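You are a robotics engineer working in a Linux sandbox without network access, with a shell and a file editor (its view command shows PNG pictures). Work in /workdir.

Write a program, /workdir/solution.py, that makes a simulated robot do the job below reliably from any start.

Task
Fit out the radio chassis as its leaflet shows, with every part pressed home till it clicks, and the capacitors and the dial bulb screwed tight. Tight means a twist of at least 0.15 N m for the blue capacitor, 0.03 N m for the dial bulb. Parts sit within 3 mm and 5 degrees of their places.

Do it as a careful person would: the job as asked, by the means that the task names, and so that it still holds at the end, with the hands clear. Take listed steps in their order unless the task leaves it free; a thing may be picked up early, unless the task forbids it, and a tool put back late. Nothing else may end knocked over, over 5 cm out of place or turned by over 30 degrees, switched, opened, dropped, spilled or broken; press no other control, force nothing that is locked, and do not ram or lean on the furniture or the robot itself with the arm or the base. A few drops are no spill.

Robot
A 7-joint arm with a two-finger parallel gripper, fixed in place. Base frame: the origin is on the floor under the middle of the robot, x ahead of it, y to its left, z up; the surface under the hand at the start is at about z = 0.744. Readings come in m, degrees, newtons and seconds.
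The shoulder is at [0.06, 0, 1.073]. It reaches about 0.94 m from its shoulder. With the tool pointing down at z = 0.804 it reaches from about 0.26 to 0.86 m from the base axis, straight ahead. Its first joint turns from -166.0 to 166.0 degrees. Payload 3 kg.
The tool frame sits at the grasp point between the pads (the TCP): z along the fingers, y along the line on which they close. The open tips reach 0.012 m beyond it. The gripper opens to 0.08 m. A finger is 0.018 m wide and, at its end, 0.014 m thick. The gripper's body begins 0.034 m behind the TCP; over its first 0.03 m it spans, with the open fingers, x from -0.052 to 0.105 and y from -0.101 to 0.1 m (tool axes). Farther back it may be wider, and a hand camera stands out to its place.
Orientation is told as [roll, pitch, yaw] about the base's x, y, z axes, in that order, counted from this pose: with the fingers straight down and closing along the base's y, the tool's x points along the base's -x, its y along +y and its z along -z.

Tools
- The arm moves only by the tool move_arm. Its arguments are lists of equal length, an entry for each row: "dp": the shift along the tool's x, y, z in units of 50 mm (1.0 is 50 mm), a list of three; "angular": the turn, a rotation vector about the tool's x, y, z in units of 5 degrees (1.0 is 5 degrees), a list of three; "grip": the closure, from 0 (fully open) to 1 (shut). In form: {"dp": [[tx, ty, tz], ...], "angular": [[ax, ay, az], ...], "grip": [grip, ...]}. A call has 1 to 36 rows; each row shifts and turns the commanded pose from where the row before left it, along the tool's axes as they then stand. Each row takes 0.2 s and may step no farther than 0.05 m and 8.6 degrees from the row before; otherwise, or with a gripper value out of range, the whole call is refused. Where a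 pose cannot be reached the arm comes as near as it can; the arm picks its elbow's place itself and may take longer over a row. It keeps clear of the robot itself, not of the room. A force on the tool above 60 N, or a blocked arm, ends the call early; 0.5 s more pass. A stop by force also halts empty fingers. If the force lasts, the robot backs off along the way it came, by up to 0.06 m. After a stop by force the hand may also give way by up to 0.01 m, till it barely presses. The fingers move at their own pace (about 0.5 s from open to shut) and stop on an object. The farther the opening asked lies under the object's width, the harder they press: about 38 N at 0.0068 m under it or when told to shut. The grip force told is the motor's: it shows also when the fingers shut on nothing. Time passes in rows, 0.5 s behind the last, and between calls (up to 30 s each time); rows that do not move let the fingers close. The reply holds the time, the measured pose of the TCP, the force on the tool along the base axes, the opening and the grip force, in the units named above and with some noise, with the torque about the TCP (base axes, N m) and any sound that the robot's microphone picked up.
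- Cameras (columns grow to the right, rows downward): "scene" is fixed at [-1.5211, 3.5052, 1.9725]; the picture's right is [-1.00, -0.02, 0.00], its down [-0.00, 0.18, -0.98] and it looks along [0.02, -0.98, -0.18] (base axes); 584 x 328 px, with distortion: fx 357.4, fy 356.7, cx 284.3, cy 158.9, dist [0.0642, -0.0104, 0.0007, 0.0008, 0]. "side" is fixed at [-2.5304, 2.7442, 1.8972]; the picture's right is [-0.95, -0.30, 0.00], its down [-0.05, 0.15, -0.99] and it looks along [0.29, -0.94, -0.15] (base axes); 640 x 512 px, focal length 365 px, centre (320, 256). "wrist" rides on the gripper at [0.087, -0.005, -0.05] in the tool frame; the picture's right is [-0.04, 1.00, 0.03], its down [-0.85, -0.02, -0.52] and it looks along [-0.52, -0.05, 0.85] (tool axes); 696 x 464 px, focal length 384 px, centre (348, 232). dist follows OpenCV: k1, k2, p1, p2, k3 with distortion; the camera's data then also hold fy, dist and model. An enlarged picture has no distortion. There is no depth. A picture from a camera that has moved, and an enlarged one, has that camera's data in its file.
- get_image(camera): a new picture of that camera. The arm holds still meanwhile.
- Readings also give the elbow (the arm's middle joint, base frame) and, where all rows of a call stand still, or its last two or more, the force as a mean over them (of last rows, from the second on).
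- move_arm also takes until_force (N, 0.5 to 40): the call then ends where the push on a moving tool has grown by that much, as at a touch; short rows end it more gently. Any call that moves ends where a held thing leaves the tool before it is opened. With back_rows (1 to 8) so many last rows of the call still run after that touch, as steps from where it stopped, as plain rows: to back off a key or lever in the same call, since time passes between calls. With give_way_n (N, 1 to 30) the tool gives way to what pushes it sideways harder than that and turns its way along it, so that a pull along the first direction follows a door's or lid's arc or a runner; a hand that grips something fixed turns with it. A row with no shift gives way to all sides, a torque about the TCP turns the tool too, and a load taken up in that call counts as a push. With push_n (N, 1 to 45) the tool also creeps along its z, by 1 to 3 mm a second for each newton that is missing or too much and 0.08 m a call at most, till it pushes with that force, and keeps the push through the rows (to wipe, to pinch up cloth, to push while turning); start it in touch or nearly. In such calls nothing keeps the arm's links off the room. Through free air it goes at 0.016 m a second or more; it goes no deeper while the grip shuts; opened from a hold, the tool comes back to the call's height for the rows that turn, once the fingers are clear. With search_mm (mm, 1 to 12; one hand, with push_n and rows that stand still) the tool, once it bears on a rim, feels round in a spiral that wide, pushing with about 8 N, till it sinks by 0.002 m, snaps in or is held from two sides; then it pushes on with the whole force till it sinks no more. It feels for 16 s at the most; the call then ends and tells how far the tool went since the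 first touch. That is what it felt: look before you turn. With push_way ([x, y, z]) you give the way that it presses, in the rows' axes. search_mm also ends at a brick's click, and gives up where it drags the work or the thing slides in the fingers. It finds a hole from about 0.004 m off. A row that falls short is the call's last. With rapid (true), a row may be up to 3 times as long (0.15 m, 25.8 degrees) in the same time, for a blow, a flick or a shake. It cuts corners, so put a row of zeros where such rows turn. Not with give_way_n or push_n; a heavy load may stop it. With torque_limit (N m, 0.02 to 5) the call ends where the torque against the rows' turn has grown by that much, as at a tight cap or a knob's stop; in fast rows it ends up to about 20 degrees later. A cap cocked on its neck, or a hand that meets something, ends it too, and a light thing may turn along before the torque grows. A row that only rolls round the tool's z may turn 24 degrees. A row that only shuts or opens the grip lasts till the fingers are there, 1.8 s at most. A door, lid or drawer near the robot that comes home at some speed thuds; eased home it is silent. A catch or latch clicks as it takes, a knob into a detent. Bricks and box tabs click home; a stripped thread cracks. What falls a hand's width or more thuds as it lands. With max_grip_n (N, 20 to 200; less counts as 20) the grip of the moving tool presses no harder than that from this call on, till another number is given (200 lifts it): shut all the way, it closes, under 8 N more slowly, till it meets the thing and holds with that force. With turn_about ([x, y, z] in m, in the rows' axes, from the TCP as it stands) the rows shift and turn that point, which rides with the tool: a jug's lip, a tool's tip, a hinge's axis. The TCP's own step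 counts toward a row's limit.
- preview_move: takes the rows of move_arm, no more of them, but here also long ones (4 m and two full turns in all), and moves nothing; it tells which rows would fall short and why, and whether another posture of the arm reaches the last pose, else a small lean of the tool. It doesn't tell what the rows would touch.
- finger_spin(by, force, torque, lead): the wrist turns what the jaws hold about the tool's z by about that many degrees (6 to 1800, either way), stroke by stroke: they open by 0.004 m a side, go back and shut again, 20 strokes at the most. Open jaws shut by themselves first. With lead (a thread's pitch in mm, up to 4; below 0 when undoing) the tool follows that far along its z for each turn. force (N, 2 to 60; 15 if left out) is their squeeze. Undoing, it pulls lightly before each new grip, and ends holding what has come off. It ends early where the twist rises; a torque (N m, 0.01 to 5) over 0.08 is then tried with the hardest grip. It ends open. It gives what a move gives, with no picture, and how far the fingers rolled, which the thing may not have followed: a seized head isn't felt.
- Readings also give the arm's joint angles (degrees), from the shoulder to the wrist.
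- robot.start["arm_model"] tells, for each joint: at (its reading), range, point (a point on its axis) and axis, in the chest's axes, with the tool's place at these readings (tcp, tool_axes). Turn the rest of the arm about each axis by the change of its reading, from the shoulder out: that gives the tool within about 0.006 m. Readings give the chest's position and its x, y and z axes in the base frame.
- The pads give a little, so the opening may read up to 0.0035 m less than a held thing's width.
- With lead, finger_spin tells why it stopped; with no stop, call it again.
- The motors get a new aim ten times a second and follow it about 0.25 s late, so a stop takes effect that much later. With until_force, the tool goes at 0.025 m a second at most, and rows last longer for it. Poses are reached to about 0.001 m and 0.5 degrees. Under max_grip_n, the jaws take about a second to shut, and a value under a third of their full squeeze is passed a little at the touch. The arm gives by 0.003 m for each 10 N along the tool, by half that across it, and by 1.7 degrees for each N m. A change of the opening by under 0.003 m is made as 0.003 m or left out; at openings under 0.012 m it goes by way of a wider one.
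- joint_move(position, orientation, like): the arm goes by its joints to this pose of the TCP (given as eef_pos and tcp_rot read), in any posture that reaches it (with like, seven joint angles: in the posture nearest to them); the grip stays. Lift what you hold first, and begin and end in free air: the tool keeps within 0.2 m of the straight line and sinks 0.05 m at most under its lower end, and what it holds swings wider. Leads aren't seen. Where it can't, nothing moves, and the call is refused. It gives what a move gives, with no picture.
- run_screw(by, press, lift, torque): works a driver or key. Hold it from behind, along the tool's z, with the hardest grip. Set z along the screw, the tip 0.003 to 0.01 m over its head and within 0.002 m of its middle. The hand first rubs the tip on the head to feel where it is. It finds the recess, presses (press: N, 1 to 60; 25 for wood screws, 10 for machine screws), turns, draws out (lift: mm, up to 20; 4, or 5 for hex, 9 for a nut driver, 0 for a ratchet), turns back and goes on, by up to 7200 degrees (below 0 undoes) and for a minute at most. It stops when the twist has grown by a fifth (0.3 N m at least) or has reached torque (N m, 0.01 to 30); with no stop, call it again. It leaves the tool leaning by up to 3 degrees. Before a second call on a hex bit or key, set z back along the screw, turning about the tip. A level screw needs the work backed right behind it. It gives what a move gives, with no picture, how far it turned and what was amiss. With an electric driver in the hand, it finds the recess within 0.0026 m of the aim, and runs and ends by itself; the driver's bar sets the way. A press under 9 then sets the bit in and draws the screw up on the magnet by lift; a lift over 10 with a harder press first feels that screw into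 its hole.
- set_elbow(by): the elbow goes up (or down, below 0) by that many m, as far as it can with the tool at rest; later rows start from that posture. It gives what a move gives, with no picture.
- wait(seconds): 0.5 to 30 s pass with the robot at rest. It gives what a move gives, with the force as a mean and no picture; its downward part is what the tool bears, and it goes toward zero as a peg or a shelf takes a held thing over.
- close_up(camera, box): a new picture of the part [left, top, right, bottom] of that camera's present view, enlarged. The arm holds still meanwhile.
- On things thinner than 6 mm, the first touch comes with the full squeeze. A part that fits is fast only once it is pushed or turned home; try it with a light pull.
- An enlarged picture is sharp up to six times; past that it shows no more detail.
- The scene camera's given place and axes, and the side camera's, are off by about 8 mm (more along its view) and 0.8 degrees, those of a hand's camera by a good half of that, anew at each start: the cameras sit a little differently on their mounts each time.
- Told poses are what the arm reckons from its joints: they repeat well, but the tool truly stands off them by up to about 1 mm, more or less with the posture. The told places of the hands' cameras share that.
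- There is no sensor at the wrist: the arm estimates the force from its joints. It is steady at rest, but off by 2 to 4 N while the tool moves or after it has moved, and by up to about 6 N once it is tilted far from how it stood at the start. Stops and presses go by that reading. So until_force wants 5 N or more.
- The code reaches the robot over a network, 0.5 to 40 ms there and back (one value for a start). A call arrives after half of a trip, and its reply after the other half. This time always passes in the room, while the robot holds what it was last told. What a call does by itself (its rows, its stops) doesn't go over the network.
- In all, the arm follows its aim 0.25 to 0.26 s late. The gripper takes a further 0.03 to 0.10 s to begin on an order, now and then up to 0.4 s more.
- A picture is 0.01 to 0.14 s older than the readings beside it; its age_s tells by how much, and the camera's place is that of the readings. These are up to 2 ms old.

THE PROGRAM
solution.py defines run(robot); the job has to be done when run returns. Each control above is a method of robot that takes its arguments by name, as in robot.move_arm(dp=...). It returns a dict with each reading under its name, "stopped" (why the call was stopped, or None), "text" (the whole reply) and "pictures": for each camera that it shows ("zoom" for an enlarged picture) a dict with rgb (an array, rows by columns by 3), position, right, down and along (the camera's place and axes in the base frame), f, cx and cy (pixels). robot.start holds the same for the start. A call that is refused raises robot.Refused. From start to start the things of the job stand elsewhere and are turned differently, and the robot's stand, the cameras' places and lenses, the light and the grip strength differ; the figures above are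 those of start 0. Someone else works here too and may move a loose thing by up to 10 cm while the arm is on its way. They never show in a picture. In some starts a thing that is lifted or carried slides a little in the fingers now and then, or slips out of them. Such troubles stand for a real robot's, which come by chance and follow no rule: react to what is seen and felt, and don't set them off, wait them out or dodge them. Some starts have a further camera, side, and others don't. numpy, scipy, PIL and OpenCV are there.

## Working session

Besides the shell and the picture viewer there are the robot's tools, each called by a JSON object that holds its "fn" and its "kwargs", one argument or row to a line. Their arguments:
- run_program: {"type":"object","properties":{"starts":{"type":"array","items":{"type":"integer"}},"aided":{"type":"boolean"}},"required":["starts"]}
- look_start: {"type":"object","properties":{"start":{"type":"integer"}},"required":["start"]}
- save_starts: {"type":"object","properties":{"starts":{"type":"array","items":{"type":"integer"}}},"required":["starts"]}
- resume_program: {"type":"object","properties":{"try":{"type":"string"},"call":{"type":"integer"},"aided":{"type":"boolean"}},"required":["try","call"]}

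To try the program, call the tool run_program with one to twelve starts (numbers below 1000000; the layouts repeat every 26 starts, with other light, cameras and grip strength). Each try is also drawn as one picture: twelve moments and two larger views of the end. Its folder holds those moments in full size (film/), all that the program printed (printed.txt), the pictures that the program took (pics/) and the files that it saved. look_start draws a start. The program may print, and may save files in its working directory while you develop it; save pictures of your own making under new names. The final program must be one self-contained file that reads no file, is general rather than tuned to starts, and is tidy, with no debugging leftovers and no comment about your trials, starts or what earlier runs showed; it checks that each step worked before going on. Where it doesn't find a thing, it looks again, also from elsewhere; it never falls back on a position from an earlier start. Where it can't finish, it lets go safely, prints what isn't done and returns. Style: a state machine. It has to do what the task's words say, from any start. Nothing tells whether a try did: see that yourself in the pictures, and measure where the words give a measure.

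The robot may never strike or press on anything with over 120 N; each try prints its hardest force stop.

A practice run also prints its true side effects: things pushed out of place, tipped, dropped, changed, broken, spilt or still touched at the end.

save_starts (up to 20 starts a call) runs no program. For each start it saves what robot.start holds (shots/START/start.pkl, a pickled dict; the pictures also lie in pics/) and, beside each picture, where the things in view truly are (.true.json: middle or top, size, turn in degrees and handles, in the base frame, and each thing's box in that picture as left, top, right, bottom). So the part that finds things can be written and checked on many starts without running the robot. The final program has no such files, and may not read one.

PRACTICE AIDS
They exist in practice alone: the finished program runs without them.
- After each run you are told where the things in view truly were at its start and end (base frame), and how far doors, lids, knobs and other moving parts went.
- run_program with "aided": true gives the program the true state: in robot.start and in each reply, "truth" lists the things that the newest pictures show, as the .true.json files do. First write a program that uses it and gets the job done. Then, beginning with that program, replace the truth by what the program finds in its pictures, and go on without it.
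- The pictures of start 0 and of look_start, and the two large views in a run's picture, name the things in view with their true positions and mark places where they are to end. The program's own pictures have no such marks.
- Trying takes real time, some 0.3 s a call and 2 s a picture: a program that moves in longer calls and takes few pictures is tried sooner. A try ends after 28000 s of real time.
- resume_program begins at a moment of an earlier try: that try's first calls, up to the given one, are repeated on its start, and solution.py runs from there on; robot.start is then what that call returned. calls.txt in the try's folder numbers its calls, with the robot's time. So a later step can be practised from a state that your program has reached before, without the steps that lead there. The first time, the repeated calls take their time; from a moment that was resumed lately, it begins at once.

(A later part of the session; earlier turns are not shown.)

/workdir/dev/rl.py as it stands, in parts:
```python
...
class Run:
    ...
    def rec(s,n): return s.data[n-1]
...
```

```bash
cd /workdir && cat src/60_plan.py
```

```text
# ---------------------------------------------------------------- choosing grasps and places

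# Heights over the foot (design mm) at which parts are gripped: from the top, then from the side, the best first.
GRIPS = {"dial bulb": (31, (30.5, 23)), "fuse": (None, (19,)), "aerial rod": (None, (50, 30, 70, 10, 90)),
         "capacitor": (64, (56, 48, 38, 22)), "glass valve": (49, (46, 38, 28, 14)), "coil": (56, (50, 44, 35, 21)),
         "screening can": (61, (54, 46, 34, 16)), **dict.fromkeys(PRINTED_VALVES, (77, (49, 45, 71, 13)))}
TIGHTENING = {"dial bulb": (15, 0.06), "capacitor": (20, 0.2)}  # squeeze (N) and twist (N m), with a reserve
FIT, STAND, LAY = range(3)
SLACKS = (7 * MM, 3.5 * MM)


@dataclass
class Move:
    """Where the hand takes or leaves a part, and how wide it is open there."""
    pose: Pose
    opening: float
    cost: float


@dataclass
class Grasp(Move):
    """A way to take a part, after which it can be fitted, stood up, or only laid down elsewhere."""
    use: int
    width: float


def way_out(axes):
    """The steepest direction along the pads."""
    closing = axes[..., 1]
    return unit(UP - closing[..., 2:] * closing)


def shortfall(gap, least, ample):
    return np.where(gap < least * MM, np.inf, 5 * (np.maximum(ample - gap / MM, 0) / (ample - least)) ** 2)


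def hand_tests(arm, scene, poses, openings, leeway=0.0):
    """Functions that give costs for some of the poses, the quickest first: for tight room and for strain."""
    def at(some, out, points):
        return poses[some].shifted(out * way_out(poses.axes[some])).world(points)

    def rough(some, out=0.0):
        return np.where(scene.clearance(at(some, out, ROUGH_BODY), 4 * MM).min(1) > 3 * MM, 0, np.inf)

    def tips(some):
        points = np.hstack([at(some, out, fingers(openings[some])) for out in (0, 0.02)])
        return (0.3 * shortfall(scene.height(points).min(1), 1, 3)
                + shortfall(scene.to_solids(points, 6 * MM).min(1), 0.7, 6))

    def posture(some):
        joints, strain = arm.model.postures(poses[some], leeway)
        return (0.6 * strain + 0.1 * np.linalg.norm(joints - arm.joints, axis=1)
                + shortfall(arm.model.clearance(joints, scene), 12, 40))

    def body(some):
        points = at(some, 0.0, BODY)
        return (0.3 * shortfall(scene.height(points).min(1), 3, 9) + rough(some, 0.03)
                + shortfall(scene.to_solids(points, 12 * MM).min(1), 3, 12)
                + shortfall(np.minimum(scene.to_walls(points[:, ::3]), to_column(points[:, ::3])).min(1), 8, 30))

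    return [rough, posture, tips, body]


def choose(cost, tests):
    """Index and total cost of the best option; the cost is infinite if none passes the tests."""
    totals, order = np.full(len(cost) + 1, np.inf), np.argsort(cost)
    for some in np.split(order, range(50, len(order), 200)):
        running = cost[some]
        for test in tests:
            hopeful = running < totals.min()
            some, running = some[hopeful], running[hopeful]
            if len(some):
                running = running + test(some)
        totals[some] = running
    return np.argmin(totals), totals.min()


def finger_reach(lean):
    """How far a finger's lowest corner passes the grasp point toward the axis of a part."""
    return TIP * np.cos(np.radians(lean)) + HALF_FINGER * np.abs(np.sin(np.radians(lean)))


def span(kind, skew, along):
    """Middle and width of the part between pads that are skewed against its axis and shifted along themselves."""
    points = kind.skin @ turn("z", skew)
    across = points[np.abs(points[:, 0] - along) < HALF_FINGER + 1.5 * MM * bool(skew), 1]
    return (across.max() + across.min()) / 2, np.ptp(across)


def straight_grasps(kind, lies, cradled):
    """Rows of use, skew, lean toward the top, twist, shift along and across the pads, width and cost.

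    Only the corner of a leaning finger fits between the saddles of the fuse's cradle, or between its clips.
    """
    top, sides = GRIPS[kind.name]
    for lean, twist in product((50, 45, 40, 35, 20, 10, 0, -10, -20, -35, -45), (0, 180)):
        lowest = (np.concatenate([FINGER, ROUGH_BODY]) @ (turn("y", lean) @ TOOL_DOWN @ turn("z", twist))[0]).min()
        for rank, grip in enumerate(sides):
            along, over_foot = grip * kind.mm - kind.length / 2, grip * kind.mm + lowest
            costs = {LAY: 7 + abs(lean) / 45 + 50 * abs(along)}
            if kind.name == "fuse" and abs(lean) <= 20:
                along = np.sign(lean) * MM
                costs = {} if cradled and abs(lean) < 20 else {**costs, FIT: 4 - abs(lean) / 5}
            elif kind.name == "aerial rod" and abs(lean) <= 20 and rank == 0:
                costs[FIT] = abs(lean) / 15
            elif top and lean >= 35 and over_foot > 3.5 * MM:
                costs = {STAND: abs(lean - 46) / 10 + 0.3 * (rank + shortfall(over_foot, 3, 12)) + (2 if lies else 6)}
            for use, cost in costs.items():
                yield use, 0, lean, twist, along, *span(kind, 0, along), cost
    if top and not lies:
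        along = top * kind.mm - kind.length / 2
        leaning = [] if kind.name in TIGHTENING else product((76, 64), (0, 180))
        for lean, twist in [(90, 0), *leaning]:
            yield FIT, 0, lean, twist, along, 0, 2 * kind.radius_at(along - 8 * MM), (90 - lean) / 12


def skewed_grasps(kind):
    """Likewise for grasps that take a lying part aslant or by its ends; no finger may slip into a hollow end."""
    for skew, side in product((-60, -45, -30, -15, 15, 30, 45, 60, 90), (-1, 0, 1)):
        along = side * np.abs(heading(skew)) @ [kind.length / 5, 4 * MM, 0]
        if "hollow" in kind.colours and abs(skew) > 45:
            along = side * (kind.radius - 3 * MM)
            if abs(skew) != (90 if side else 60):
                continue
        middle, width = span(kind, skew, along)
        for lean, twist in product((-45, -35, -20, -10, 0, 10, 20, 35, 45), (0, 180)):
            cost = (9 if skew == 90 else 9.5 + abs(skew) / 25) + abs(side) + abs(lean) / 30
            yield LAY, skew, lean, twist, along, middle, width, cost


def stretched_grasps(part):
    """Likewise for grasps with the arm stretched, which get no more than the near side of a lying part."""
    kind, skew = part.kind, (azimuth(SHOULDER - part.centre) - azimuth(part.axis) + 90) % 180 - 90
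    side = np.sign(heading(azimuth(part.axis) + skew) @ (SHOULDER - part.centre))
    shapes = [(np.clip(skew, -15, 15), kind.length / 2 - inset * MM) for inset in (3, 7)]
    if has_flat_top(kind) and "hollow" not in kind.colours:
        shapes += [(np.sign(skew) * max(abs(skew), 78), short * MM) for short in (8, 12)]
    for (skew, along), lean, twist in product(shapes, (35, 40, 45), (0, 180)):
        yield LAY, skew, side * lean, twist, side * along, *span(kind, skew, side * (along - 8 * MM)), 13


def plan_grasp(arm, scene, part, failed=(), seating_cost=lambda held, width: 0):
    """The best grasp for the part that suits its seat and is unlike the failed ones (parts and poses), or None."""
    kind, lies, far = part.kind, abs(part.axis[2]) < 0.7, np.linalg.norm(part.centre - SHOULDER) > 0.92
    deepest, cradled = max(kind.radius - 3 * MM, 3 * MM), scene.height(part.centre) > kind.radius + 8 * MM
    shapes, rolls, bites = list(straight_grasps(kind, lies, cradled)), range(0, 360, 10), [(deepest, 0)]
    if lies:
        shapes, rolls = shapes + list(skewed_grasps(kind)), (0, -7, 7, -14, 14, -22, 22, -32, 32)
        bites = [(bite, 5 * MM / bite) for bite in {deepest, max(0.35 * kind.radius, 3 * MM), 2 * MM}]
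        bites += [(7 * MM, 0)] * (kind.name == "aerial rod")
    holds = [*product(shapes, bites), *product(stretched_grasps(part) if lies and far else [], [(deepest, 0)])]
    options = np.array([(*shape, roll, *bite, slack) for (shape, bite), roll, slack in product(holds, rolls, SLACKS)
                        if shape[6] + 2 * slack < FULL_OPENING + 2 * MM])
    use, skew, lean, twist, along, across, width, cost, roll, bite, shallow, slack = options.T
    frames = part.frame() @ turn("z", skew) @ turn("x", roll)
    shifts = np.stack([along, across, np.maximum(finger_reach(lean) - bite, 0) * (lies | (use == LAY))], 1)
    poses = Pose(part.centre + (frames @ shifts[..., None])[..., 0],
                 frames @ turn("y", lean) @ TOOL_DOWN @ turn("z", twist))
    openings = np.minimum(width + 2 * slack, FULL_OPENING)
    shallow[width < 1.5 * kind.radius] *= 3  # a neck does not rest on the table, so it can duck under the pads
    cost = np.where(poses.axes[:, 2, 2] < -0.55, cost + shallow + 7 * np.abs(poses.axes[:, 2, 1]), np.inf)
    for before, pose in failed:
        if before.kind is kind and flat_distance(before.centre, part.centre) < 0.1:
            since = part.frame() @ before.frame().T if lies else np.eye(3)
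            unlike = (np.linalg.norm(poses.position - part.centre - since @ (pose.position - before.centre), axis=1)
                      / 0.012 + angle_between(poses.axes[..., 2], since @ pose.axes[:, 2]) / 25)
            cost += 5 * np.exp(-unlike ** 2) * (poses.axes[..., 1] @ since @ pose.axes[:, 1]) ** 8
    _, first, alike = np.unique([use, lean, twist, bite], axis=1, return_index=True, return_inverse=True)
    at_seat = cache(lambda i: seating_cost(poses[i].to_tool(part), width[i]) if use[i] == FIT else 0)
    tests = hand_tests(arm, scene, poses, openings, 0.7 * LEEWAY * far) + [
        lambda some: [0 if use[i] != LAY or can_lay(poses[i], part, openings[i]) else np.inf for i in some],
        lambda some: list(map(at_seat, first[alike.ravel()[some]]))]
    best, total = choose(cost, tests)
    return Grasp(poses[best], openings[best], total, int(use[best]), width[best]) if np.isfinite(total) else None


def attitude(held, axis, upward):
    """Axes of the tool that turn the held part's axis that way; if it lies, that side of the tool is up."""
    toward = upward + np.array([0.001, 0, -0.1]) if abs(axis[2]) < 0.7 else np.array([0.0, 1.0, 0.0])
    return replace(held, axis=axis).frame() @ held.frame(toward).T


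def can_lay(pose, part, opening):
    """Whether the hand that takes the part at that pose clears the table when it lays the part down."""
    held = pose.to_tool(part)
    hand = np.concatenate([fingers(opening), BODY + 2 * MM * UP])
    return ((hand - held.centre) @ attitude(held, heading(0), pose.axes[2])[2]).min() > 1.2 * MM - part.kind.radius


def plan_seating(arm, scene, held, width, seated, blindness, leeway):
    """The best pose of the hand that has the held part where the seated one is to be, or None."""
    clipped = held.kind.name in CLIPPED
    yaw, slack = np.array(list(product(range(0, 360, 180 if clipped else 10), SLACKS))).T
    axes = turn("z", yaw) @ attitude(held, seated.axis, -UP)
    poses, openings = Pose(seated.centre - axes @ held.centre, axes), width + 2 * slack
    tests = hand_tests(arm, scene, poses.shifted(UP * 3 * MM * clipped), openings, leeway)
    tests.append(lambda some: [3 * blindness(poses[i].shifted(0.02 * UP)) for i in some])
    best, total = choose(1.0 * (slack < 5 * MM), tests)
    return Move(poses[best], openings[best], total) if np.isfinite(total) else None


def plan_drawing(arm, scene, chassis, shift):
    """The best hold on the core of the chassis's transformer for drawing it by the shift, or None."""
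    poses = Pose(chassis.world([(100, 64, 108)] * 2), turn("z", chassis.yaw + np.array([0, 180])) @ TOOL_DOWN)
    openings = np.full(len(poses), 0.05)
    best, total = choose(arm.model.postures(poses.shifted(shift), LEEWAY)[1], hand_tests(arm, scene, poses, openings))
    return Move(poses[best], openings[best], total) if np.isfinite(total) else None


def free_spots(scene, near, used):
    """The best places on the table for setting a part down and taking it again, and their costs."""
    table = scene.table
    spots = Grid(table.frame.origin, turn("z", table.frame.yaw), (-0.5, 0.5), table.low[1] + [0.09, 0.45], 0.03)
    spots = spots.points().reshape(-1, 3)
    cost = (1.5 * shortfall(scene.to_solids(spots + 0.01 * UP, 0.11), 50, 110) + 2 * flat_distance(spots, near)
            + np.interp(table.margins(spots).min(1), (0.085, 0.13, 0.17, 0.3), (8, 2, 0.45, 0), np.inf)
            + np.interp(flat_distance(spots, SHOULDER), (0.41, 0.46, 0.62, 0.75), (0.7, 0, 0, 1.3), np.inf, np.inf)
            + sum(1.5 * (flat_distance(spots, place) < 0.04) for place in used))
    best = np.argsort(cost)[:60]
    return spots[best], cost[best]


def plan_setting_down(arm, scene, held, upright, spots, cost):
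    """The best pose of the hand that stands or lays the held part on one of the spots, or None.

    A laid part leaves room for the leaning grasp that stands it up, and would roll along the table's edge.
    """
    spot, yaw = np.array(list(product(range(len(spots)), range(0, 360, 15)))).T
    axes = turn("z", yaw) @ attitude(held, UP if upright else heading(0), arm.pose.axes[2])
    centres = spots[spot] + UP * (held.kind.length / 2 if upright else held.kind.radius)
    poses = Pose(centres - axes @ held.centre, axes)
    openings = np.full(len(poses), min(arm.width + 2 * SLACKS[0], FULL_OPENING))
    cost, tests = cost[spot], hand_tests(arm, scene, poses.shifted(3 * MM * UP * (not upright)), openings)
    if not upright:
        lean = 20 if held.kind.name in CLIPPED else 45
        again = Pose(spots[spot] + 0.02 * (UP + heading(yaw)), turn("z", yaw) @ turn("y", lean) @ TOOL_DOWN)
        cost = cost + 2 * (heading(yaw) @ heading(scene.table.frame.yaw)) ** 2
        tests += hand_tests(arm, scene, again, openings)
    best, total = choose(cost, tests)
    return Move(poses[best], openings[best], total) if np.isfinite(total) else None
```

```bash
cd /workdir && sed -n 419,445p runs/045_start76/log.txt | cut -c1-220; cat dev/rl.py | head -60
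```

```text
[1609s #984 p195 cpu105] INSERT coil
   held coil s0.70 tilt 0 at [ 0.404 -0.366  0.896] | prior coil s0.53 tilt 0 at [ 0.404 -0.366  0.896] slid 0.5
   chassis True moved [-0.3  0.2  0.5] -0.01 err []
   held coil s0.62 tilt 0 at [ 0.403 -0.366  0.839] | prior coil s0.70 tilt 0 at [ 0.403 -0.365  0.839] slid 0.5
   chassis True moved [ 0.2 -0.1 -0.3] 0.0 err []
      #995 move_arm {'until_force': 7} [ 402.7 -365.   845.9] F [0.1, 0.9, 2.4] T [0.27, 0.21, 0.15] w 0.029 | stopped in row 10: UF
   short 1.3 aside [ 0.1 -0. ]
[1622s #995 p197 cpu105] PRESS coil
      #996 move_arm {'push_n': 10} [ 402.6 -365.2  845.7] F [1.0, 3.0, 10.1] T [0.41, 0.24, 0.16] w 0.029 | mean force: [0.91, 2.56, 8.8]
      #997 move_arm {'push_n': 18} [ 402.6 -365.1  845.6] F [0.2, 2.8, 18.7] T [0.48, 0.36, 0.14] w 0.029 | mean force: [0.3, 2.72, 17.24]
      #998 move_arm {'push_n': 26} [ 402.8 -365.1  845.4] F [-1.8, 4.7, 26.1] T [0.55, 0.42, 0.15] w 0.029 | mean force: [-1.48, 4.55, 25.34]
      #999 move_arm {'push_n': 34} [ 403.2 -365.3  844.3] F [-2.0, 5.7, 36.5] T [0.92, 0.41, 0.02] w 0.029 | mean force: [-0.82, 3.43, 32.29] / heard: snap
      #1000 move_arm {'until_force': 7} [ 403.1 -365.4  844.3] F [0.0, 1.4, 5.4] T [0.52, 0.3, 0.09] w 0.029 | stopped in row 1: UF
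      #1001 move_arm {'until_force': 7} [ 403.1 -365.4  844.3] F [0.3, -0.8, 4.2] T [0.55, 0.27, -0.02] w 0.029 | stopped in row 1: UF
[1632s #1003 p197 cpu105] CHECK coil
   chassis True moved [0.1 0.1 0.3] 0.02 err []
   sight check coil s0.74 tilt 0 at [ 0.403 -0.365  0.822] off [0.1 0.1 0. ]
[1633s #1005 p198 cpu107] INSPECT coil
   saw coil s0.58 tilt 91 at [ 0.806 -0.469  0.761]
   grasp coil use2 c25.4 skew-59 lean16 roll-7 at [-3.  3. 16.] w57.9 open72 xyz [ 0.806 -0.469  0.761]
[1646s #1013 p200 cpu110] PICK coil
   sight pick coil s0.72 tilt 91 at [ 0.806 -0.469  0.761] off [-0.2  0.5  0.1]
      #1020 move_arm {} [ 804.8 -459.1  775.7] F [-1.0, -1.4, -1.8] T [-0.05, 0.18, 0.02] w 0.0 | mean force: [-0.76, -1.03, -0.22]
[1663s #1022 p201 cpu110] INSPECT coil
[1671s #1029 p203 cpu112] INSPECT coil
   saw coil s0.65 tilt 91 at [ 0.828 -0.56   0.76 ]
   !! SETBACK the hand does not get at the coil [ 0.744 -0.49   0.916] [ -46.   53.   14.   73.  -10.   25. -116.]
from util import *
import glob,json,types
class Run:
    def __init__(s,name):
        s.dir=glob.glob(f'/workdir/runs/{name}')[0] if not name.startswith('/') else name
        D=pickle.load(open(s.dir+'/log.pkl','rb')); s.data,s.start=D['data'],D['start']
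        s.files=[f for f in sorted(glob.glob(s.dir+'/pics/*_wrist.png'),key=lambda f:int(os.path.basename(f).split('_')[0]))][1:]; s.K=None
    def rec(s,n): return s.data[n-1]
    def pose(s,n): return Pose(s.rec(n)['p'],s.rec(n)['R'])
    def view(s,n):
        f=s.files[n-1]; p=json.load(open(f[:-4]+'.json')); p['rgb']=cv2.imread(f)[...,::-1]
        return DV(p,s.pose(n),s.rec(n)['w'],s.data[-1]['err'])
    def chassis(s,n): return Placement(**s.rec(n)['chassis'])
    def kinds(s):
        s.K=s.K or {n:Kind(n,s.data[-1]['chassis']['scale']) for n in PROFILES}; return s.K
    def part(s,t): return Part(s.kinds()[t[0]],*t[1:])
    def bench(s,n):
        r=s.rec(n); b=Bench.__new__(Bench); b.arm=Arm(types.SimpleNamespace(start=s.start)); b.arm.pose=s.pose(n); b.arm.joints=r['q']; b.arm.width=r['w']
        b.chassis=s.chassis(n); b.table=Table(Placement(**r['table'][0]),*r['table'][1:]); b.kinds=s.kinds(); b.white=r['white']; b.cards=[Placement(**k) for k in r['cards']]
        b.holders=[Block(Placement(**h),(-60,60),(-135,135),HOLDER_TOP) for h in r['holders']]; b.clutter=[]; b.loose=[s.part(t) for t in r['loose']]; b.seats=leaflet_seats(r['names'][5:8]); b.leads=[]; b.doubted=[]; b.just_seen=[]
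        for x,d in zip(b.seats,r['done']): x.done=d
        return b
def show(v,parts=(),pts=(),label='',gain=1.2):
    im=bgr(v.rgb*gain)
    for p in parts:
        for u in v.project(p.outline(v.eye)[0]): cv2.circle(im,np.int32(np.clip(u.round(),-9,999)),1,(0,255,0),-1)
    for u in (v.project(np.array(pts)) if len(pts) else []): cv2.circle(im,np.int32(np.clip(u.round(),-99,999)),9,(0,0,255))
    cv2.putText(im,label,(4,18),0,0.6,(255,255,255),2); return im
if __name__=='__main__':
    ims=[]
    for a in sys.argv[1:]:
        if not a.isdigit(): R=Run(a); continue
        n=int(a); r=R.rec(n); P=[R.part(t) for t in r['loose']]+([R.pose(n).to_world(R.part(r['held']))] if r['held'] else [])
        v=R.view(n); ims.append(show(v,[p for p in P if (p.centre-v.eye)@v.axes[:,2]>0.03],R.chassis(n).world(MARKS[:,:3]) if r['chassis'] else [],f"{n} {r['state']}"))
    tile(ims,min(len(ims),3 if len(ims)!=4 else 2))
```

```bash
cd /workdir/dev && export OMP_NUM_THREADS=1 && python3 rl.py 045_start76 199 200 201 203 && cat ../src/70_bench.py
```

```text
# ---------------------------------------------------------------- keeping track of the bench

MOST_DRAWN = 0.035  # from the chassis's first place


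@dataclass(eq=False)
class Seat:
    """A place on the chassis (design mm): that of a standing part's foot, or of a lying part's middle."""
    name: str
    place: tuple
    done: bool = False
    cleared: bool = False  # of loose parts that it would hem in
    effort: int = 0  # steps spent on it


def leaflet_seats(valves):
    """All seats in the order of the leaflet's steps, given the valves that it shows in the large sockets."""
    def seats(names, sockets, height=48.5):
        return [Seat(name, (x, y, height)) for name, (x, y) in zip(names, SOCKETS[sockets])]

    return (seats(["dial bulb"], "bulb") + [Seat("fuse", (-118, 0, 62)), Seat("aerial rod", (-105, 64, 102))]
            + seats(["capacitor"] * 2, "capacitor") + seats(valves, "valve")
            + seats(["glass valve"] * 3, "glass")
            + seats(["coil"] * 2, "coil") + seats(["screening can"] * 3, "glass", 45.3))


class Bench:
    """What is known of the table and the things on it, and the looks that keep this up to date."""
    FIRST_SPREAD = [0.02, 0.02, 0.01, 0.1, 0.03]
    CHASSIS_VIEWS = ((90, 0.06, 0.22), (0, 0.1, 0.2), (0, -0.06, 0.3), (-80, 0.06, 0.22), (180, 0.06, 0.22))

    def __init__(self, arm):
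        self.arm, self.camera = arm, Camera(arm)
        self.chassis = self.table = self.kinds = self.white = None
        self.cards, self.holders, self.clutter, self.overviews = [], [], [], []
        self.drawn = np.zeros(3)  # how far the hand has shifted the chassis
        self.jogs = cycle((0, 0.06, -0.04, 0.03))  # each survey looks from other places
        self.seats = leaflet_seats(PRINTED_VALVES)
        self.loose = []
        self.just_seen = []
        self.leads = []  # places near which a part went missing
        self.doubted = []  # parts that were not where they seemed to be

    @property
    def scene(self):
        fitted = [self.seated(seat) for seat in self.seats if seat.done]
        return Scene(self.table, chassis_blocks(self.chassis) + fitted + self.others + self.loose)

    @property
    def others(self):
        return [card_block(card) for card in self.cards] + self.holders + self.clutter

    def after_drawing(self, shift):
        """The bench as it would be with the chassis shifted."""
        bench = copy(self)
        bench.chassis = replace(self.chassis, origin=self.chassis.origin + shift)
        return bench

    def shift_away(self, part):
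        """The shift of the chassis that gives the part the most room and disturbs other things the least."""
        shifts = MOST_DRAWN * heading(np.arange(0, 360, 10)) - self.drawn
        plate, outline = chassis_blocks(self.chassis)[0], box_outline(*PLATE_HALF, 8)[0]
        rim = self.chassis.world(np.stack([outline.real, outline.imag, np.full(len(outline), 8)], 1)) + shifts[:, None]
        pushed, rolled = (Scene(self.table, solids).to_solids(rim, 2 * MM).min(1)
                          for solids in (self.others, self.loose))
        return shifts[np.argmax(plate.distance(part.centre - shifts) + 5 * pushed + 0.3 * rolled)]

    def seated(self, seat):
        kind, place = self.kinds[seat.name], self.chassis.world(seat.place)
        if seat.name in CLIPPED:
            return Part(kind, place, heading(self.chassis.yaw))
        return Part(kind, place + UP * kind.length / 2, UP)

    def missing(self):
        return Counter(seat.name for seat in self.seats if not seat.done) - Counter(p.kind.name for p in self.loose)

    def doubts(self, part):
        return len(twins(part, self.doubted))

    def free_seats(self, name):
        return [seat for seat in self.seats if seat.name == name and not seat.done]

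    def put_off(self, seat):
        """Lets the other seats for that kind of part come first."""
        last = max(index for index, other in enumerate(self.seats) if other.name == seat.name)
        self.seats.remove(seat)
        self.seats.insert(last, seat)

    def overlook(self, swing):
        """Finds the chassis, the table and the leaflets roughly, from high above the robot's front."""
        arm, camera = self.arm, self.camera

        def view_from(pose):
            arm.glide(pose, 0.2)
            arm.raise_elbow()
            return camera.shoot()

        high = arm.pose.shifted(UP * (1.22 - arm.pose.position[2]))
        arm.glide(high, 0.15)
        views = [view_from(Pose(turn("z", swing) @ high.position, turn("z", swing + yaw) @ high.axes))
                 for yaw in (0, 70, -70)]
        chassis = max((spot_chassis(view, ROUGH_TABLE_Z, [0.96]) for view in views), key=lambda found: found[1])[0]
        bearing = azimuth(chassis.origin)
        eye = 0.33 * heading(bearing) + 1.33 * UP
        self.overviews = views + [view_from(camera.aimed(eye, eye + 0.5 * heading(way) - UP, way, 0.0))
                                  for way in bearing + np.array([-55, 0, 55])]
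        chassis, _, agreeing = fit_chassis(self.overviews[3:], chassis, RIMS, 0.02, self.FIRST_SPREAD)
        if agreeing < 6:
            raise Setback("the chassis is not seen")
        self.chassis = chassis
        self.map_room(self.overviews)

    def map_room(self, views):
        wood = WoodMap(views, self.chassis)
        self.table = find_table(wood, azimuth(self.chassis.origin))
        self.cards = find_cards(wood, self.table)

    def survey(self):
        """Looks at the whole table from above, and finds from that the camera's true mount and all things."""
        scene, views, bearing = self.scene, [], azimuth(self.chassis.origin)
        plate = self.chassis.world(UP * PLATE_TOP)
        for roll, aside, height in self.CHASSIS_VIEWS:
            views += self.camera.look(scene, plate, height * UP - aside * heading(bearing + roll),
                                      bearing + roll + np.arange(-30, 31, 10))
        left, jog = -0.84 if self.kinds else -0.66, next(self.jogs)
        for row, y in enumerate(self.table.low[1] - jog + np.array([0.58, 0.43, 0.28, 0.13])):
            for x in np.arange(min(self.table.high[0], 1) + jog - 0.12 - 0.07 * (row % 2), left, -0.16)[::(-1) ** row]:
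                spot = self.table.frame.world([x / MM, y / MM, 0])
                if flat_distance(spot, SHOULDER) < 0.98:
                    views += self.camera.look(scene, spot, 0.38 * UP)
        if not self.kinds:
            self.calibrate(views)
        table = self.table
        layers = Layers(views, table.frame.origin, table.frame.yaw,
                        (left - 0.06, min(table.high[0], 1)), (table.low[1], table.high[1]))
        self.holders, self.clutter, self.loose, self.leads = find_holders(layers, self.chassis.scale), [], [], []
        self.loose = self.find_parts(layers)
        self.clutter = [Clutter(layers, self.scene)]

    def find_parts(self, layers, expected=()):
        """The missing parts that the layers show; those near the chassis and in several views are the likelier."""
        def likelihood(part):
            nearness = np.interp(flat_distance(part.centre, self.chassis.origin), (0.55, 0.7), (1, 0.6))
            witnesses = len(best_views(layers.views, part, 2))
            belief = (1.7 if is_known(part, expected) else 1) * 0.6 ** self.doubts(part)
            return part.score * part.kind.radius ** 0.2 * nearness * witnesses ** 2 * belief

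        rated = rate_parts(layers, self.kinds, self.missing(), self.white, self.scene, expected)
        return select_parts(rated, self.missing(), likelihood)

    def calibrate(self, views):
        chassis, error = self.chassis, np.zeros(6)
        for marks, reach in ((RIMS, 0.02), (MARKS, 0.003), (MARKS, 0.0015)):
            chassis, error, agreeing = fit_chassis(views + self.overviews[3:], chassis, marks, reach,
                                                   self.FIRST_SPREAD, error)
        if agreeing < 40:
            self.chassis = None
            raise Setback("the chassis is not seen clearly")
        self.chassis, self.camera.mount_error = chassis, error
        for view in self.overviews:
            view.correct(error)
        self.map_room(views + self.overviews)
        self.kinds, self.white = {name: Kind(name, chassis.scale) for name in PROFILES}, plate_tone(views, chassis)

    def read_leaflet(self):
        """Tells whether one of the leaflets has shown which valve goes where."""
        cards = sorted(self.cards, key=lambda card: flat_distance(card.origin, self.chassis.origin))
        for card, aside in product(cards, (60, 130)):
            ahead = card.yaw + 90
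            for view in self.camera.look(self.scene, card.world([aside, -40, 100]), 0.28 * UP - 0.22 * heading(ahead),
                                         ahead + np.arange(-20, 21, 10)):
                valves = read_plan(view, card)
                if valves:
                    self.seats = leaflet_seats(valves)
                    return True
        return False

    def track_chassis(self, views):
        """Follows the chassis, which may have slid; tells whether the views show it."""
        for first in ([], [(MARKS, 0.006)], [(RIMS, 0.02), (MARKS, 0.003)]):
            chassis = replace(self.chassis, origin=self.on_table(self.chassis.origin))
            for marks, reach in first + [(MARKS, 0.002)]:
                spread = [reach / 2, reach / 2, 0.0004, 2 * reach, 1e-6]
                chassis, _, agreeing = fit_chassis(views, chassis, marks, reach, spread)
            points, scene = self.chassis.world(MARKS[:, :3]), self.scene
            in_sight = sum((view.sees(points) & ~scene.hidden(points, view.eye)).sum() for view in views)
            if agreeing >= max(4 if first else 2, in_sight / 2):
                self.chassis = chassis
                return True
        return False

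    def sighting(self, views, part, spread, reach):
        """The part as the views show it within reach of its place, with a score for its outline and its colours."""
        scene = self.scene
        hidden = scene.without(*(other for other in scene.parts if overlap(other, part))).hidden
        seen = fit_part(views, part, np.diag(spread), (reach, 0.0015), hidden)
        return replace(seen, score=seen.score * colour_match(views, seen, self.white, hidden))

    def shows_loose(self, view, part):
        return self.sighting([view], part, [0.001, 0.001, 0.0004, 0.005, 0.005, 0.01], 0.003).score > FAINT

    def shows_seated(self, views, seat, least=FAINT, short=0.0):
        """Whether the views show the seat's part in it, or that much short of home."""
        if not views:
            return False
        self.track_chassis(views)
        seated = self.seated(seat)
        seated.centre += short * UP
        seen = self.sighting(views, seated, [0.0005, 0.0005, 0.002, 0.01, 0.01, 0.01], 0.004)
        return seen.score > least and np.linalg.norm(seen.centre - seated.centre) < 3 * MM

    def seat_views(self, seat):
        return self.views_around(self.seated(seat).centre, 0.2, 0.12, (60, 180, 300))

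    def confirm(self, seat, views):
        """Marks the seat as done if these views or closer ones show its part in it, and tells so."""
        seat.done = True
        if not self.shows_seated(views, seat):
            seat.done = self.shows_seated(self.seat_views(seat), seat)
        if not seat.done:
            self.leads.append(self.seated(seat).centre)
        return seat.done

    def blindness(self, pose):
        """From 0 to 1: how few of the chassis's marks the camera would see with the tool at the pose."""
        mount, points = self.camera.mount, self.chassis.world(MARKS[:, :3])
        eye = pose.position + pose.axes @ mount.position
        right, down, along = ((points - eye) @ pose.axes @ mount.axes).T
        in_sight = (np.abs(right) < 0.8 * along) & (np.abs(down + 0.12 * along) < 0.4 * along)
        return 0.7 ** (in_sight & ~self.scene.hidden(points, eye)).sum()

    def refind_chassis(self, held=None):
        views = self.views_around(self.chassis.origin, 0.34, 0.05, (0, 180), held)
        if self.track_chassis(views):
            return
        known = self.chassis
        for view in views:
            self.chassis = spot_chassis(view, known.origin[2], [known.scale])[0]
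            if self.track_chassis(views):
                return
        self.chassis = known
        raise Setback("the chassis is not seen")

    def on_table(self, point):
        return np.append(point[:2], self.table.frame.origin[2])

    def views_around(self, place, height, aside, bearings, held=None):
        return [view for bearing in bearings
                for view in self.camera.look(self.scene, place, height * UP + aside * heading(bearing), held=held)]

    def update_parts(self, views, place, reach):
        """Finds the parts within reach of the place anew; those that no longer show are taken to be missing."""
        def well_seen(parts):
            return [part for part in parts if len(best_views(views, part, 2)) == 2]

        near = well_seen(p for p in self.loose if flat_distance(p.centre, place) < reach)
        self.loose = [p for p in self.loose if p not in near]
        span = (-reach - 0.05, reach + 0.05)
        layers = Layers(views, self.on_table(place), 0.0, span, span)
        found = self.find_parts(layers, near)
        self.loose, self.just_seen = self.loose + found, well_seen(found)
        self.leads += [p.centre for p in near if self.missing()[p.kind.name] and not twins(p, found)]

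    def inspect(self, part):
        if abs(part.axis[2]) < 0.7:
            views = self.views_around(part.centre, 0.21, 0.07, azimuth(part.axis) + np.array([25, 205]))
        else:
            views = self.views_around(part.centre, 0.19, 0.115, azimuth(part.centre) + np.array([90, 270]))
        self.update_parts(views, part.centre, 0.075)
        if part in self.loose:
            self.loose.remove(part)
            self.leads.append(part.centre)
        if not any(other.kind is part.kind for other in self.just_seen):
            self.doubted.append(part)

    def search(self, place):
        place = self.on_table(place)
        self.update_parts(self.views_around(place, 0.33, 0.09, azimuth(place) + np.arange(45, 360, 90)), place, 0.2)
        self.just_seen = []
```

View /workdir/pics/m.png

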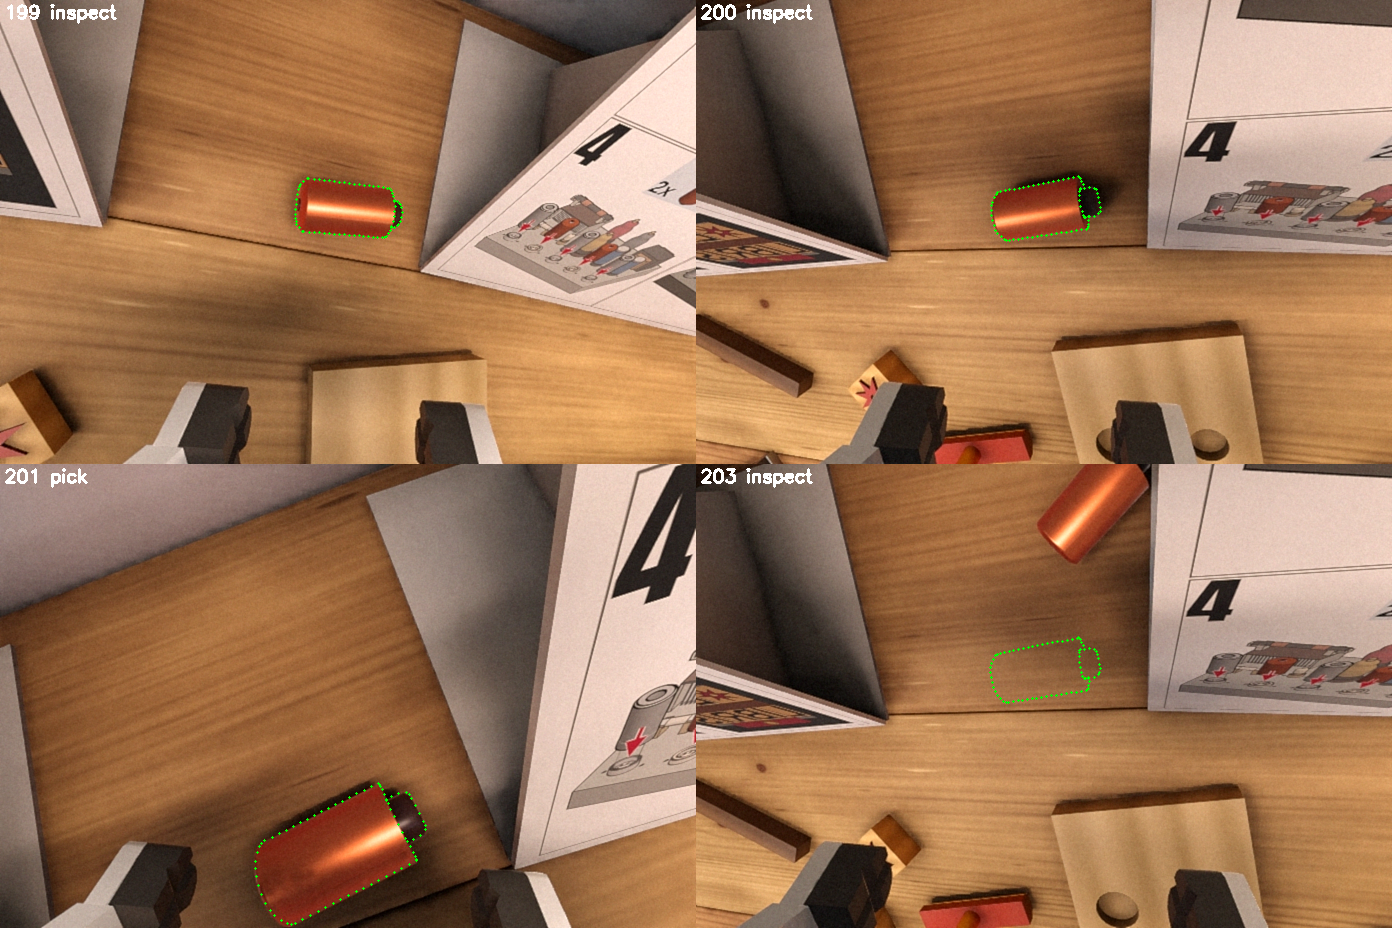

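```bash
cd /workdir/dev && export OMP_NUM_THREADS=1 && cat grasps.py && python3 grasps.py 29 | tail -60 | cut -c1-200
cat > t66.py <<'E'
from rl import *
for name in ('043_start24','044_start50','045_start76'):
    R=Run(name)
    for n in (45,50,60,100,150,190):
        if n<len(R.data): print(name,n,[t[1].round(3) for t in R.rec(n)['loose'] if t[0]=='coil'])
E
python3 t66.py
```

```text
import re,glob,numpy as np,collections,sys
rows=[]
for f in sorted(glob.glob('/workdir/runs/0*/log.txt')):
    if f.split('/')[3][:3]<(sys.argv[1] if len(sys.argv)>1 else '033'): continue
    s=open(f).read()
    ms=list(re.finditer(r'   grasp (.*?) use(\d) c(\S+) skew(\S+) lean(\S+) roll(\S+) at \[(.*?)\] w(\S+) open(\d+) xyz \[(.*?)\]',s))
    for i,m in enumerate(ms):
        seg=s[m.end():ms[i+1].start() if i+1<len(ms) else len(s)]
        name,use,c,skew,lean,roll=m.group(1),int(m.group(2)),float(m.group(3)),float(m.group(4)),float(m.group(5)),float(m.group(6))
        at=np.array(m.group(7).split(),float); w=float(m.group(8))
        L=np.radians(lean); sx=np.sign(at[0]) or 1
        # height of TCP over axis
        hs=[abs(at[2]*np.cos(L)-sg*at[0]*np.sin(L)) for sg in (1,-1)]
        h=min(hs); bite=12.9*np.cos(L)+9*abs(np.sin(L))-h
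        mm=re.search(r'PICK.*?\n(?:   sight.*\n)?      #\d+ move_arm \{\}.*? w (\S+)',seg)
        wid=float(mm.group(1))*1000 if mm else None
        out='slip' if 'held thing left' in seg else 'miss' if wid is not None and wid<4 else 'met' if 'met something' in seg else 'ok' if wid is not None else '?'
        rows.append((f.split('/')[3],name,use,c,skew,lean,roll,bite,w,wid,out))
C=collections.defaultdict(collections.Counter)
for r in rows:
    name=r[1]
    if name in('red valve','gold valve','grey valve'): name='big '+('neck' if r[8]<24 else 'base' if r[8]<29 else 'bulge')
    C[(name,'top' if r[5]>60 else 'skew' if abs(r[4])>5 else 'shallow' if r[7]<3.5 else 'mid' if r[7]<7 else 'deep')][r[10]]+=1
for k in sorted(C): print(k,dict(C[k]))
for r in rows:
    if r[10] in('miss','met'): print(*[f'{x:.1f}' if isinstance(x,float) else x for x in r])
043_start24 45 [array([ 0.806, -0.469,  0.76 ]), array([ 0.533, -0.554,  0.761])]
043_start24 50 [array([ 0.806, -0.469,  0.76 ]), array([ 0.533, -0.554,  0.761])]
043_start24 60 [array([ 0.806, -0.469,  0.76 ]), array([ 0.533, -0.554,  0.761])]
043_start24 100 [array([ 0.533, -0.554,  0.759]), array([ 0.805, -0.471,  0.759])]
043_start24 150 [array([ 0.533, -0.554,  0.761]), array([ 0.806, -0.469,  0.76 ])]
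043_start24 190 [array([ 0.805, -0.469,  0.761]), array([ 0.533, -0.553,  0.76 ])]
044_start50 45 [array([ 0.805, -0.468,  0.761]), array([ 0.622, -0.015,  0.761])]
044_start50 50 [array([ 0.805, -0.468,  0.761]), array([ 0.524, -0.084,  0.776])]
044_start50 60 [array([ 0.62 , -0.016,  0.76 ])]
044_start50 100 []
044_start50 150 []
044_start50 190 []
045_start76 45 [array([ 0.806, -0.469,  0.762]), array([ 0.534, -0.554,  0.761])]
045_start76 50 [array([ 0.806, -0.469,  0.762]), array([ 0.534, -0.554,  0.761])]
045_start76 60 [array([ 0.806, -0.469,  0.762]), array([ 0.534, -0.554,  0.761])]
045_start76 100 [array([ 0.806, -0.469,  0.762]), array([ 0.534, -0.554,  0.761])]
045_start76 150 [array([ 0.806, -0.469,  0.762]), array([ 0.534, -0.554,  0.761])]
045_start76 190 [array([ 0.806, -0.469,  0.762])]
```

```bash
cd /workdir/dev && export OMP_NUM_THREADS=1 && python3 grasps.py 029 | tail -50 | cut -c1-160; echo; cat >> grasps.py <<'E'
if len(sys.argv)>2:
    for r in rows:
        if abs(r[4])>5: print(*[f'{x:.1f}' if isinstance(x,float) else x for x in r])
E
python3 grasps.py 029 x | tail -42 | grep -v "^(" | cut -c1-140; grep -n "grasp coil" ../runs/044_start50/log.txt ../runs/044_start48/log.txt ../runs/045_start74/log.txt | cut -c1-200 | head -20
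```

```text
('coil', 'mid') {'?': 2, 'ok': 31, 'slip': 3}
('coil', 'shallow') {'ok': 15, 'slip': 1}
('coil', 'skew') {'?': 2, 'ok': 17, 'slip': 1, 'miss': 1}
('coil', 'top') {'?': 6, 'ok': 112, 'slip': 5}
('dial bulb', 'deep') {'ok': 2}
('dial bulb', 'mid') {'?': 7, 'ok': 84}
('dial bulb', 'shallow') {'?': 1, 'ok': 13}
('dial bulb', 'skew') {'ok': 21, '?': 2}
('dial bulb', 'top') {'?': 21, 'ok': 66}
('fuse', 'mid') {'?': 4, 'ok': 103, 'met': 1, 'slip': 1}
('fuse', 'shallow') {'ok': 7, '?': 1, 'slip': 1}
('glass valve', 'deep') {'?': 9, 'ok': 104, 'miss': 4, 'met': 3}
('glass valve', 'mid') {'?': 13, 'ok': 105}
('glass valve', 'shallow') {'ok': 54, 'met': 1, 'miss': 3}
('glass valve', 'skew') {'ok': 29, 'miss': 3, 'met': 1, 'slip': 1}
('glass valve', 'top') {'?': 13, 'ok': 170, 'miss': 1, 'met': 6}
('screening can', 'deep') {'?': 6, 'ok': 167, 'slip': 1}
('screening can', 'mid') {'?': 3, 'ok': 52}
('screening can', 'shallow') {'?': 1, 'ok': 3}
('screening can', 'skew') {'?': 3, 'ok': 25}
('screening can', 'top') {'?': 9, 'ok': 160}
032_start5 glass valve 1 6.2 0.0 45.0 22.0 7.0 20.4 0.0 miss
032_start5 glass valve 1 7.5 0.0 40.0 -22.0 15.0 20.4 0.0 miss
032_start5 glass valve 0 0.4 -0.0 90.0 0.0 9.0 20.4 0.0 miss
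032_start5 glass valve 2 8.4 0.0 -35.0 -0.0 15.4 20.4 0.0 miss
032_start5 glass valve 2 9.6 -0.0 -20.0 -0.0 7.1 20.4 None met
032_start5 glass valve 2 14.4 0.0 20.0 -0.0 7.1 20.4 None met
033_start2 glass valve 0 0.3 -0.0 90.0 -0.0 9.0 20.2 18.7 met
033_start3 glass valve 2 17.5 -75.0 -9.0 2.0 5.4 57.6 0.0 miss
034_start58 glass valve 1 4.8 -0.0 45.0 0.0 3.5 19.9 None met
035_start59 fuse 0 8.6 0.0 -20.0 14.0 6.6 9.4 None met
038_start83 glass valve 2 11.0 -90.0 -0.0 -0.0 5.9 58.1 None met
038_start83 glass valve 2 11.2 0.0 -35.0 -7.0 9.6 20.4 None met
042_start142 grey valve 2 12.5 -0.0 20.0 -0.0 1.7 22.4 0.0 miss
042_start142 grey valve 2 15.6 -0.0 20.0 7.0 1.7 22.4 0.0 miss
042_start142 grey valve 2 14.3 0.0 20.0 14.0 1.7 22.4 0.0 miss
042_start142 grey valve 2 15.0 -0.0 20.0 14.0 1.7 22.4 0.0 miss
044_start50 capacitor 2 12.5 90.0 0.0 -0.0 2.9 67.6 None met
044_start50 glass valve 0 0.4 0.0 90.0 -0.0 9.0 19.5 18.1 met
044_start50 glass valve 0 0.4 -0.0 90.0 -0.0 9.0 19.5 18.1 met
044_start50 glass valve 0 0.6 -0.0 90.0 0.0 9.0 19.5 18.1 met
044_start50 glass valve 0 0.7 0.0 90.0 0.0 9.0 19.5 18.1 met
044_start50 glass valve 1 7.6 -0.0 45.0 -14.0 2.1 19.5 0.0 miss
044_start50 glass valve 1 4.6 -0.0 45.0 -0.0 3.5 19.5 0.0 miss
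044_start50 glass valve 2 16.9 -90.0 0.0 -1.0 0.9 55.4 0.0 miss
044_start50 glass valve 2 25.6 -90.0 0.0 -0.0 0.9 55.4 0.0 miss
044_start50 glass valve 1 4.4 -0.0 45.0 0.0 3.5 19.5 0.0 miss
044_start50 glass valve 1 6.4 0.0 50.0 0.0 9.6 19.5 0.0 miss
044_start50 glass valve 0 0.6 -0.0 90.0 0.0 9.0 19.5 18.1 met
045_start76 coil 2 25.4 -59.0 16.0 -7.0 0.3 57.9 0.0 miss

043_start21 glass valve 2 13.0 -90.0 0.0 4.0 2.9 58.7 58.7 ok
043_start21 glass valve 2 14.2 -45.0 -7.0 1.0 4.2 45.1 19.1 ok
043_start21 coil 2 12.0 -30.0 -0.0 0.0 5.9 46.7 30.7 ok
043_start22 capacitor 2 11.4 -90.0 -0.0 0.0 7.9 68.9 68.4 ok
043_start23 capacitor 2 13.6 60.0 0.0 1.0 4.9 67.2 64.2 ok
043_start23 screening can 2 12.3 -90.0 0.0 0.0 1.9 67.0 66.1 ok
043_start24 dial bulb 2 11.8 -90.0 -0.0 -2.0 1.9 31.9 30.6 ok
043_start25 coil 2 10.9 -90.0 -0.0 0.0 9.9 59.9 59.2 ok
044_start48 coil 2 11.1 -90.0 0.0 1.0 9.9 61.1 60.5 slip
044_start48 coil 2 11.2 -90.0 0.0 0.0 9.9 61.1 60.5 ok
044_start48 dial bulb 2 11.8 90.0 -0.0 0.0 2.9 32.5 31.1 ok
044_start48 capacitor 2 11.6 -90.0 -0.0 0.0 7.9 68.7 68.3 slip
044_start50 coil 2 10.6 -90.0 0.0 -0.0 3.9 60.1 None ?
044_start50 coil 2 14.3 -83.0 7.0 7.0 2.6 60.1 59.0 ok
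044_start50 coil 2 28.5 -57.0 7.0 -12.0 -3.0 57.8 55.1 ok
044_start50 dial bulb 2 11.6 -90.0 -0.0 -1.0 1.9 31.9 30.6 ok
044_start50 capacitor 2 12.5 90.0 0.0 -0.0 2.9 67.6 None met
044_start50 capacitor 2 14.4 -15.0 -8.0 7.0 4.4 31.4 25.1 ok
044_start50 glass valve 2 11.7 15.0 -10.0 -0.0 7.5 25.0 18.1 ok
044_start50 glass valve 2 16.9 -90.0 0.0 -1.0 0.9 55.4 0.0 miss
044_start50 glass valve 2 25.6 -90.0 0.0 -0.0 0.9 55.4 0.0 miss
045_start174 capacitor 2 11.0 90.0 -0.0 -0.0 10.9 70.1 69.6 ok
045_start174 glass valve 2 10.1 90.0 -0.0 -1.0 6.9 57.4 57.4 ok
045_start211 dial bulb 2 13.3 -90.0 0.0 -3.0 2.9 32.9 31.6 ok
045_start213 capacitor 2 14.8 -45.0 -14.0 1.0 8.6 46.1 28.1 ok
045_start213 glass valve 2 11.1 -90.0 0.0 -0.0 6.9 58.0 58.0 ok
045_start213 screening can 2 11.8 90.0 0.0 -0.0 8.9 67.2 67.0 ok
045_start215 dial bulb 2 12.9 -30.0 9.0 -1.0 3.6 21.4 11.0 ok
045_start220 dial bulb 2 13.1 -45.0 0.0 -1.0 3.9 27.4 25.7 ok
045_start220 capacitor 2 13.8 -90.0 -0.0 -0.0 1.9 70.1 69.3 ok
045_start220 coil 2 10.3 -90.0 -0.0 0.0 10.9 62.3 62.3 ok
045_start220 screening can 2 11.8 90.0 -0.0 0.0 4.9 66.5 66.2 ok
045_start74 capacitor 2 11.7 -90.0 -0.0 -0.0 7.9 68.8 68.6 ok
045_start74 coil 2 11.2 -90.0 0.0 0.0 3.9 61.1 60.4 ok
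045_start74 screening can 2 10.8 90.0 0.0 -0.0 11.9 65.2 65.0 ok
045_start76 dial bulb 2 12.1 -90.0 -0.0 -2.0 1.9 32.0 30.4 ok
045_start76 capacitor 2 10.2 90.0 0.0 0.0 8.9 67.7 67.3 ok
045_start76 capacitor 2 14.3 -15.0 -19.0 0.0 7.0 31.4 25.0 ok
045_start76 glass valve 2 11.8 30.0 0.0 -0.0 6.9 33.6 17.7 ok
045_start76 red valve 2 17.1 59.0 -1.0 9.0 2.2 59.7 20.5 ok
045_start76 coil 2 11.0 -90.0 0.0 -1.0 3.9 60.2 59.2 ok
045_start76 coil 2 25.4 -59.0 16.0 -7.0 0.3 57.9 0.0 miss
../runs/044_start50/log.txt:8:   grasp coil use2 c10.6 skew-90 lean0 roll-0 at [-2. -0.  9.] w60.1 open74 xyz [ 0.533 -0.553  0.76 ]
../runs/044_start50/log.txt:13:   grasp coil use2 c14.3 skew-83 lean7 roll7 at [-5.  0. 12.] w60.1 open74 xyz [ 0.521 -0.511  0.761]
../runs/044_start50/log.txt:21:   grasp coil use1 c2.9 skew-0 lean45 roll-0 at [ 9.  0. 14.] w30.0 open44 xyz [ 0.622 -0.016  0.761]
../runs/044_start50/log.txt:30:   grasp coil use0 c0.4 skew0 lean90 roll0 at [ 0.  0. 23.] w30.0 open44 xyz [ 0.524 -0.085  0.776]
../runs/044_start50/log.txt:51:   grasp coil use2 c28.5 skew-57 lean7 roll-12 at [-0.  3. 17.] w57.8 open65 xyz [ 0.806 -0.468  0.76 ]
../runs/044_start50/log.txt:59:   grasp coil use1 c3.2 skew0 lean45 roll-0 at [ 5.  0. 19.] w30.0 open44 xyz [ 0.62  -0.016  0.76 ]
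../runs/044_start50/log.txt:68:   grasp coil use0 c0.4 skew-0 lean90 roll0 at [-0. -0. 23.] w30.0 open44 xyz [ 0.523 -0.085  0.776]
../runs/044_start48/log.txt:8:   grasp coil use2 c9.1 skew0 lean-20 roll-0 at [ 6.  0. 13.] w30.5 open45 xyz [0.457 0.331 0.749]
../runs/044_start48/log.txt:16:   grasp coil use1 c3.3 skew-0 lean45 roll0 at [10. -0. 14.] w30.5 open45 xyz [0.355 0.325 0.745]
../runs/044_start48/log.txt:25:   grasp coil use0 c0.5 skew-0 lean90 roll0 at [ 0.  0. 23.] w30.6 open45 xyz [0.355 0.325 0.761]
../runs/044_start48/log.txt:48:   grasp coil use2 c11.1 skew-90 lean0 roll1 at [-1. -0.  3.] w61.1 open75 xyz [0.739 0.487 0.745]
../runs/044_start48/log.txt:59:   grasp coil use2 c11.2 skew-90 lean0 roll0 at [-1. -0.  3.] w61.1 open75 xyz [0.747 0.49  0.745]
../runs/044_start48/log.txt:67:   grasp coil use1 c3.4 skew-0 lean45 roll0 at [10.  0. 14.] w30.5 open45 xyz [0.355 0.323 0.745]
../runs/044_start48/log.txt:76:   grasp coil use0 c0.5 skew0 lean90 roll0 at [ 0.  0. 23.] w30.6 open45 xyz [0.355 0.326 0.761]
../runs/045_start74/log.txt:337:   grasp coil use2 c9.2 skew0 lean-10 roll-0 at [-4. -0.  8.] w30.5 open45 xyz [0.457 0.331 0.749]
../runs/045_start74/log.txt:345:   grasp coil use1 c3.2 skew0 lean45 roll0 at [10. -0. 14.] w30.5 open45 xyz [0.373 0.391 0.745]
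../runs/045_start74/log.txt:354:   grasp coil use0 c0.4 skew-0 lean90 roll-0 at [ 0. -0. 23.] w30.6 open45 xyz [0.373 0.39  0.761]
../runs/045_start74/log.txt:372:   grasp coil use2 c11.2 skew-90 lean0 roll0 at [-3.  0.  9.] w61.1 open75 xyz [0.741 0.487 0.745]
../runs/045_start74/log.txt:380:   grasp coil use1 c3.2 skew-0 lean45 roll-0 at [ 5.  0. 19.] w30.5 open45 xyz [0.38  0.361 0.745]
../runs/045_start74/log.txt:389:   grasp coil use0 c0.4 skew0 lean90 roll-0 at [ 0. -0. 23.] w30.6 open45 xyz [0.373 0.39  0.761]
```

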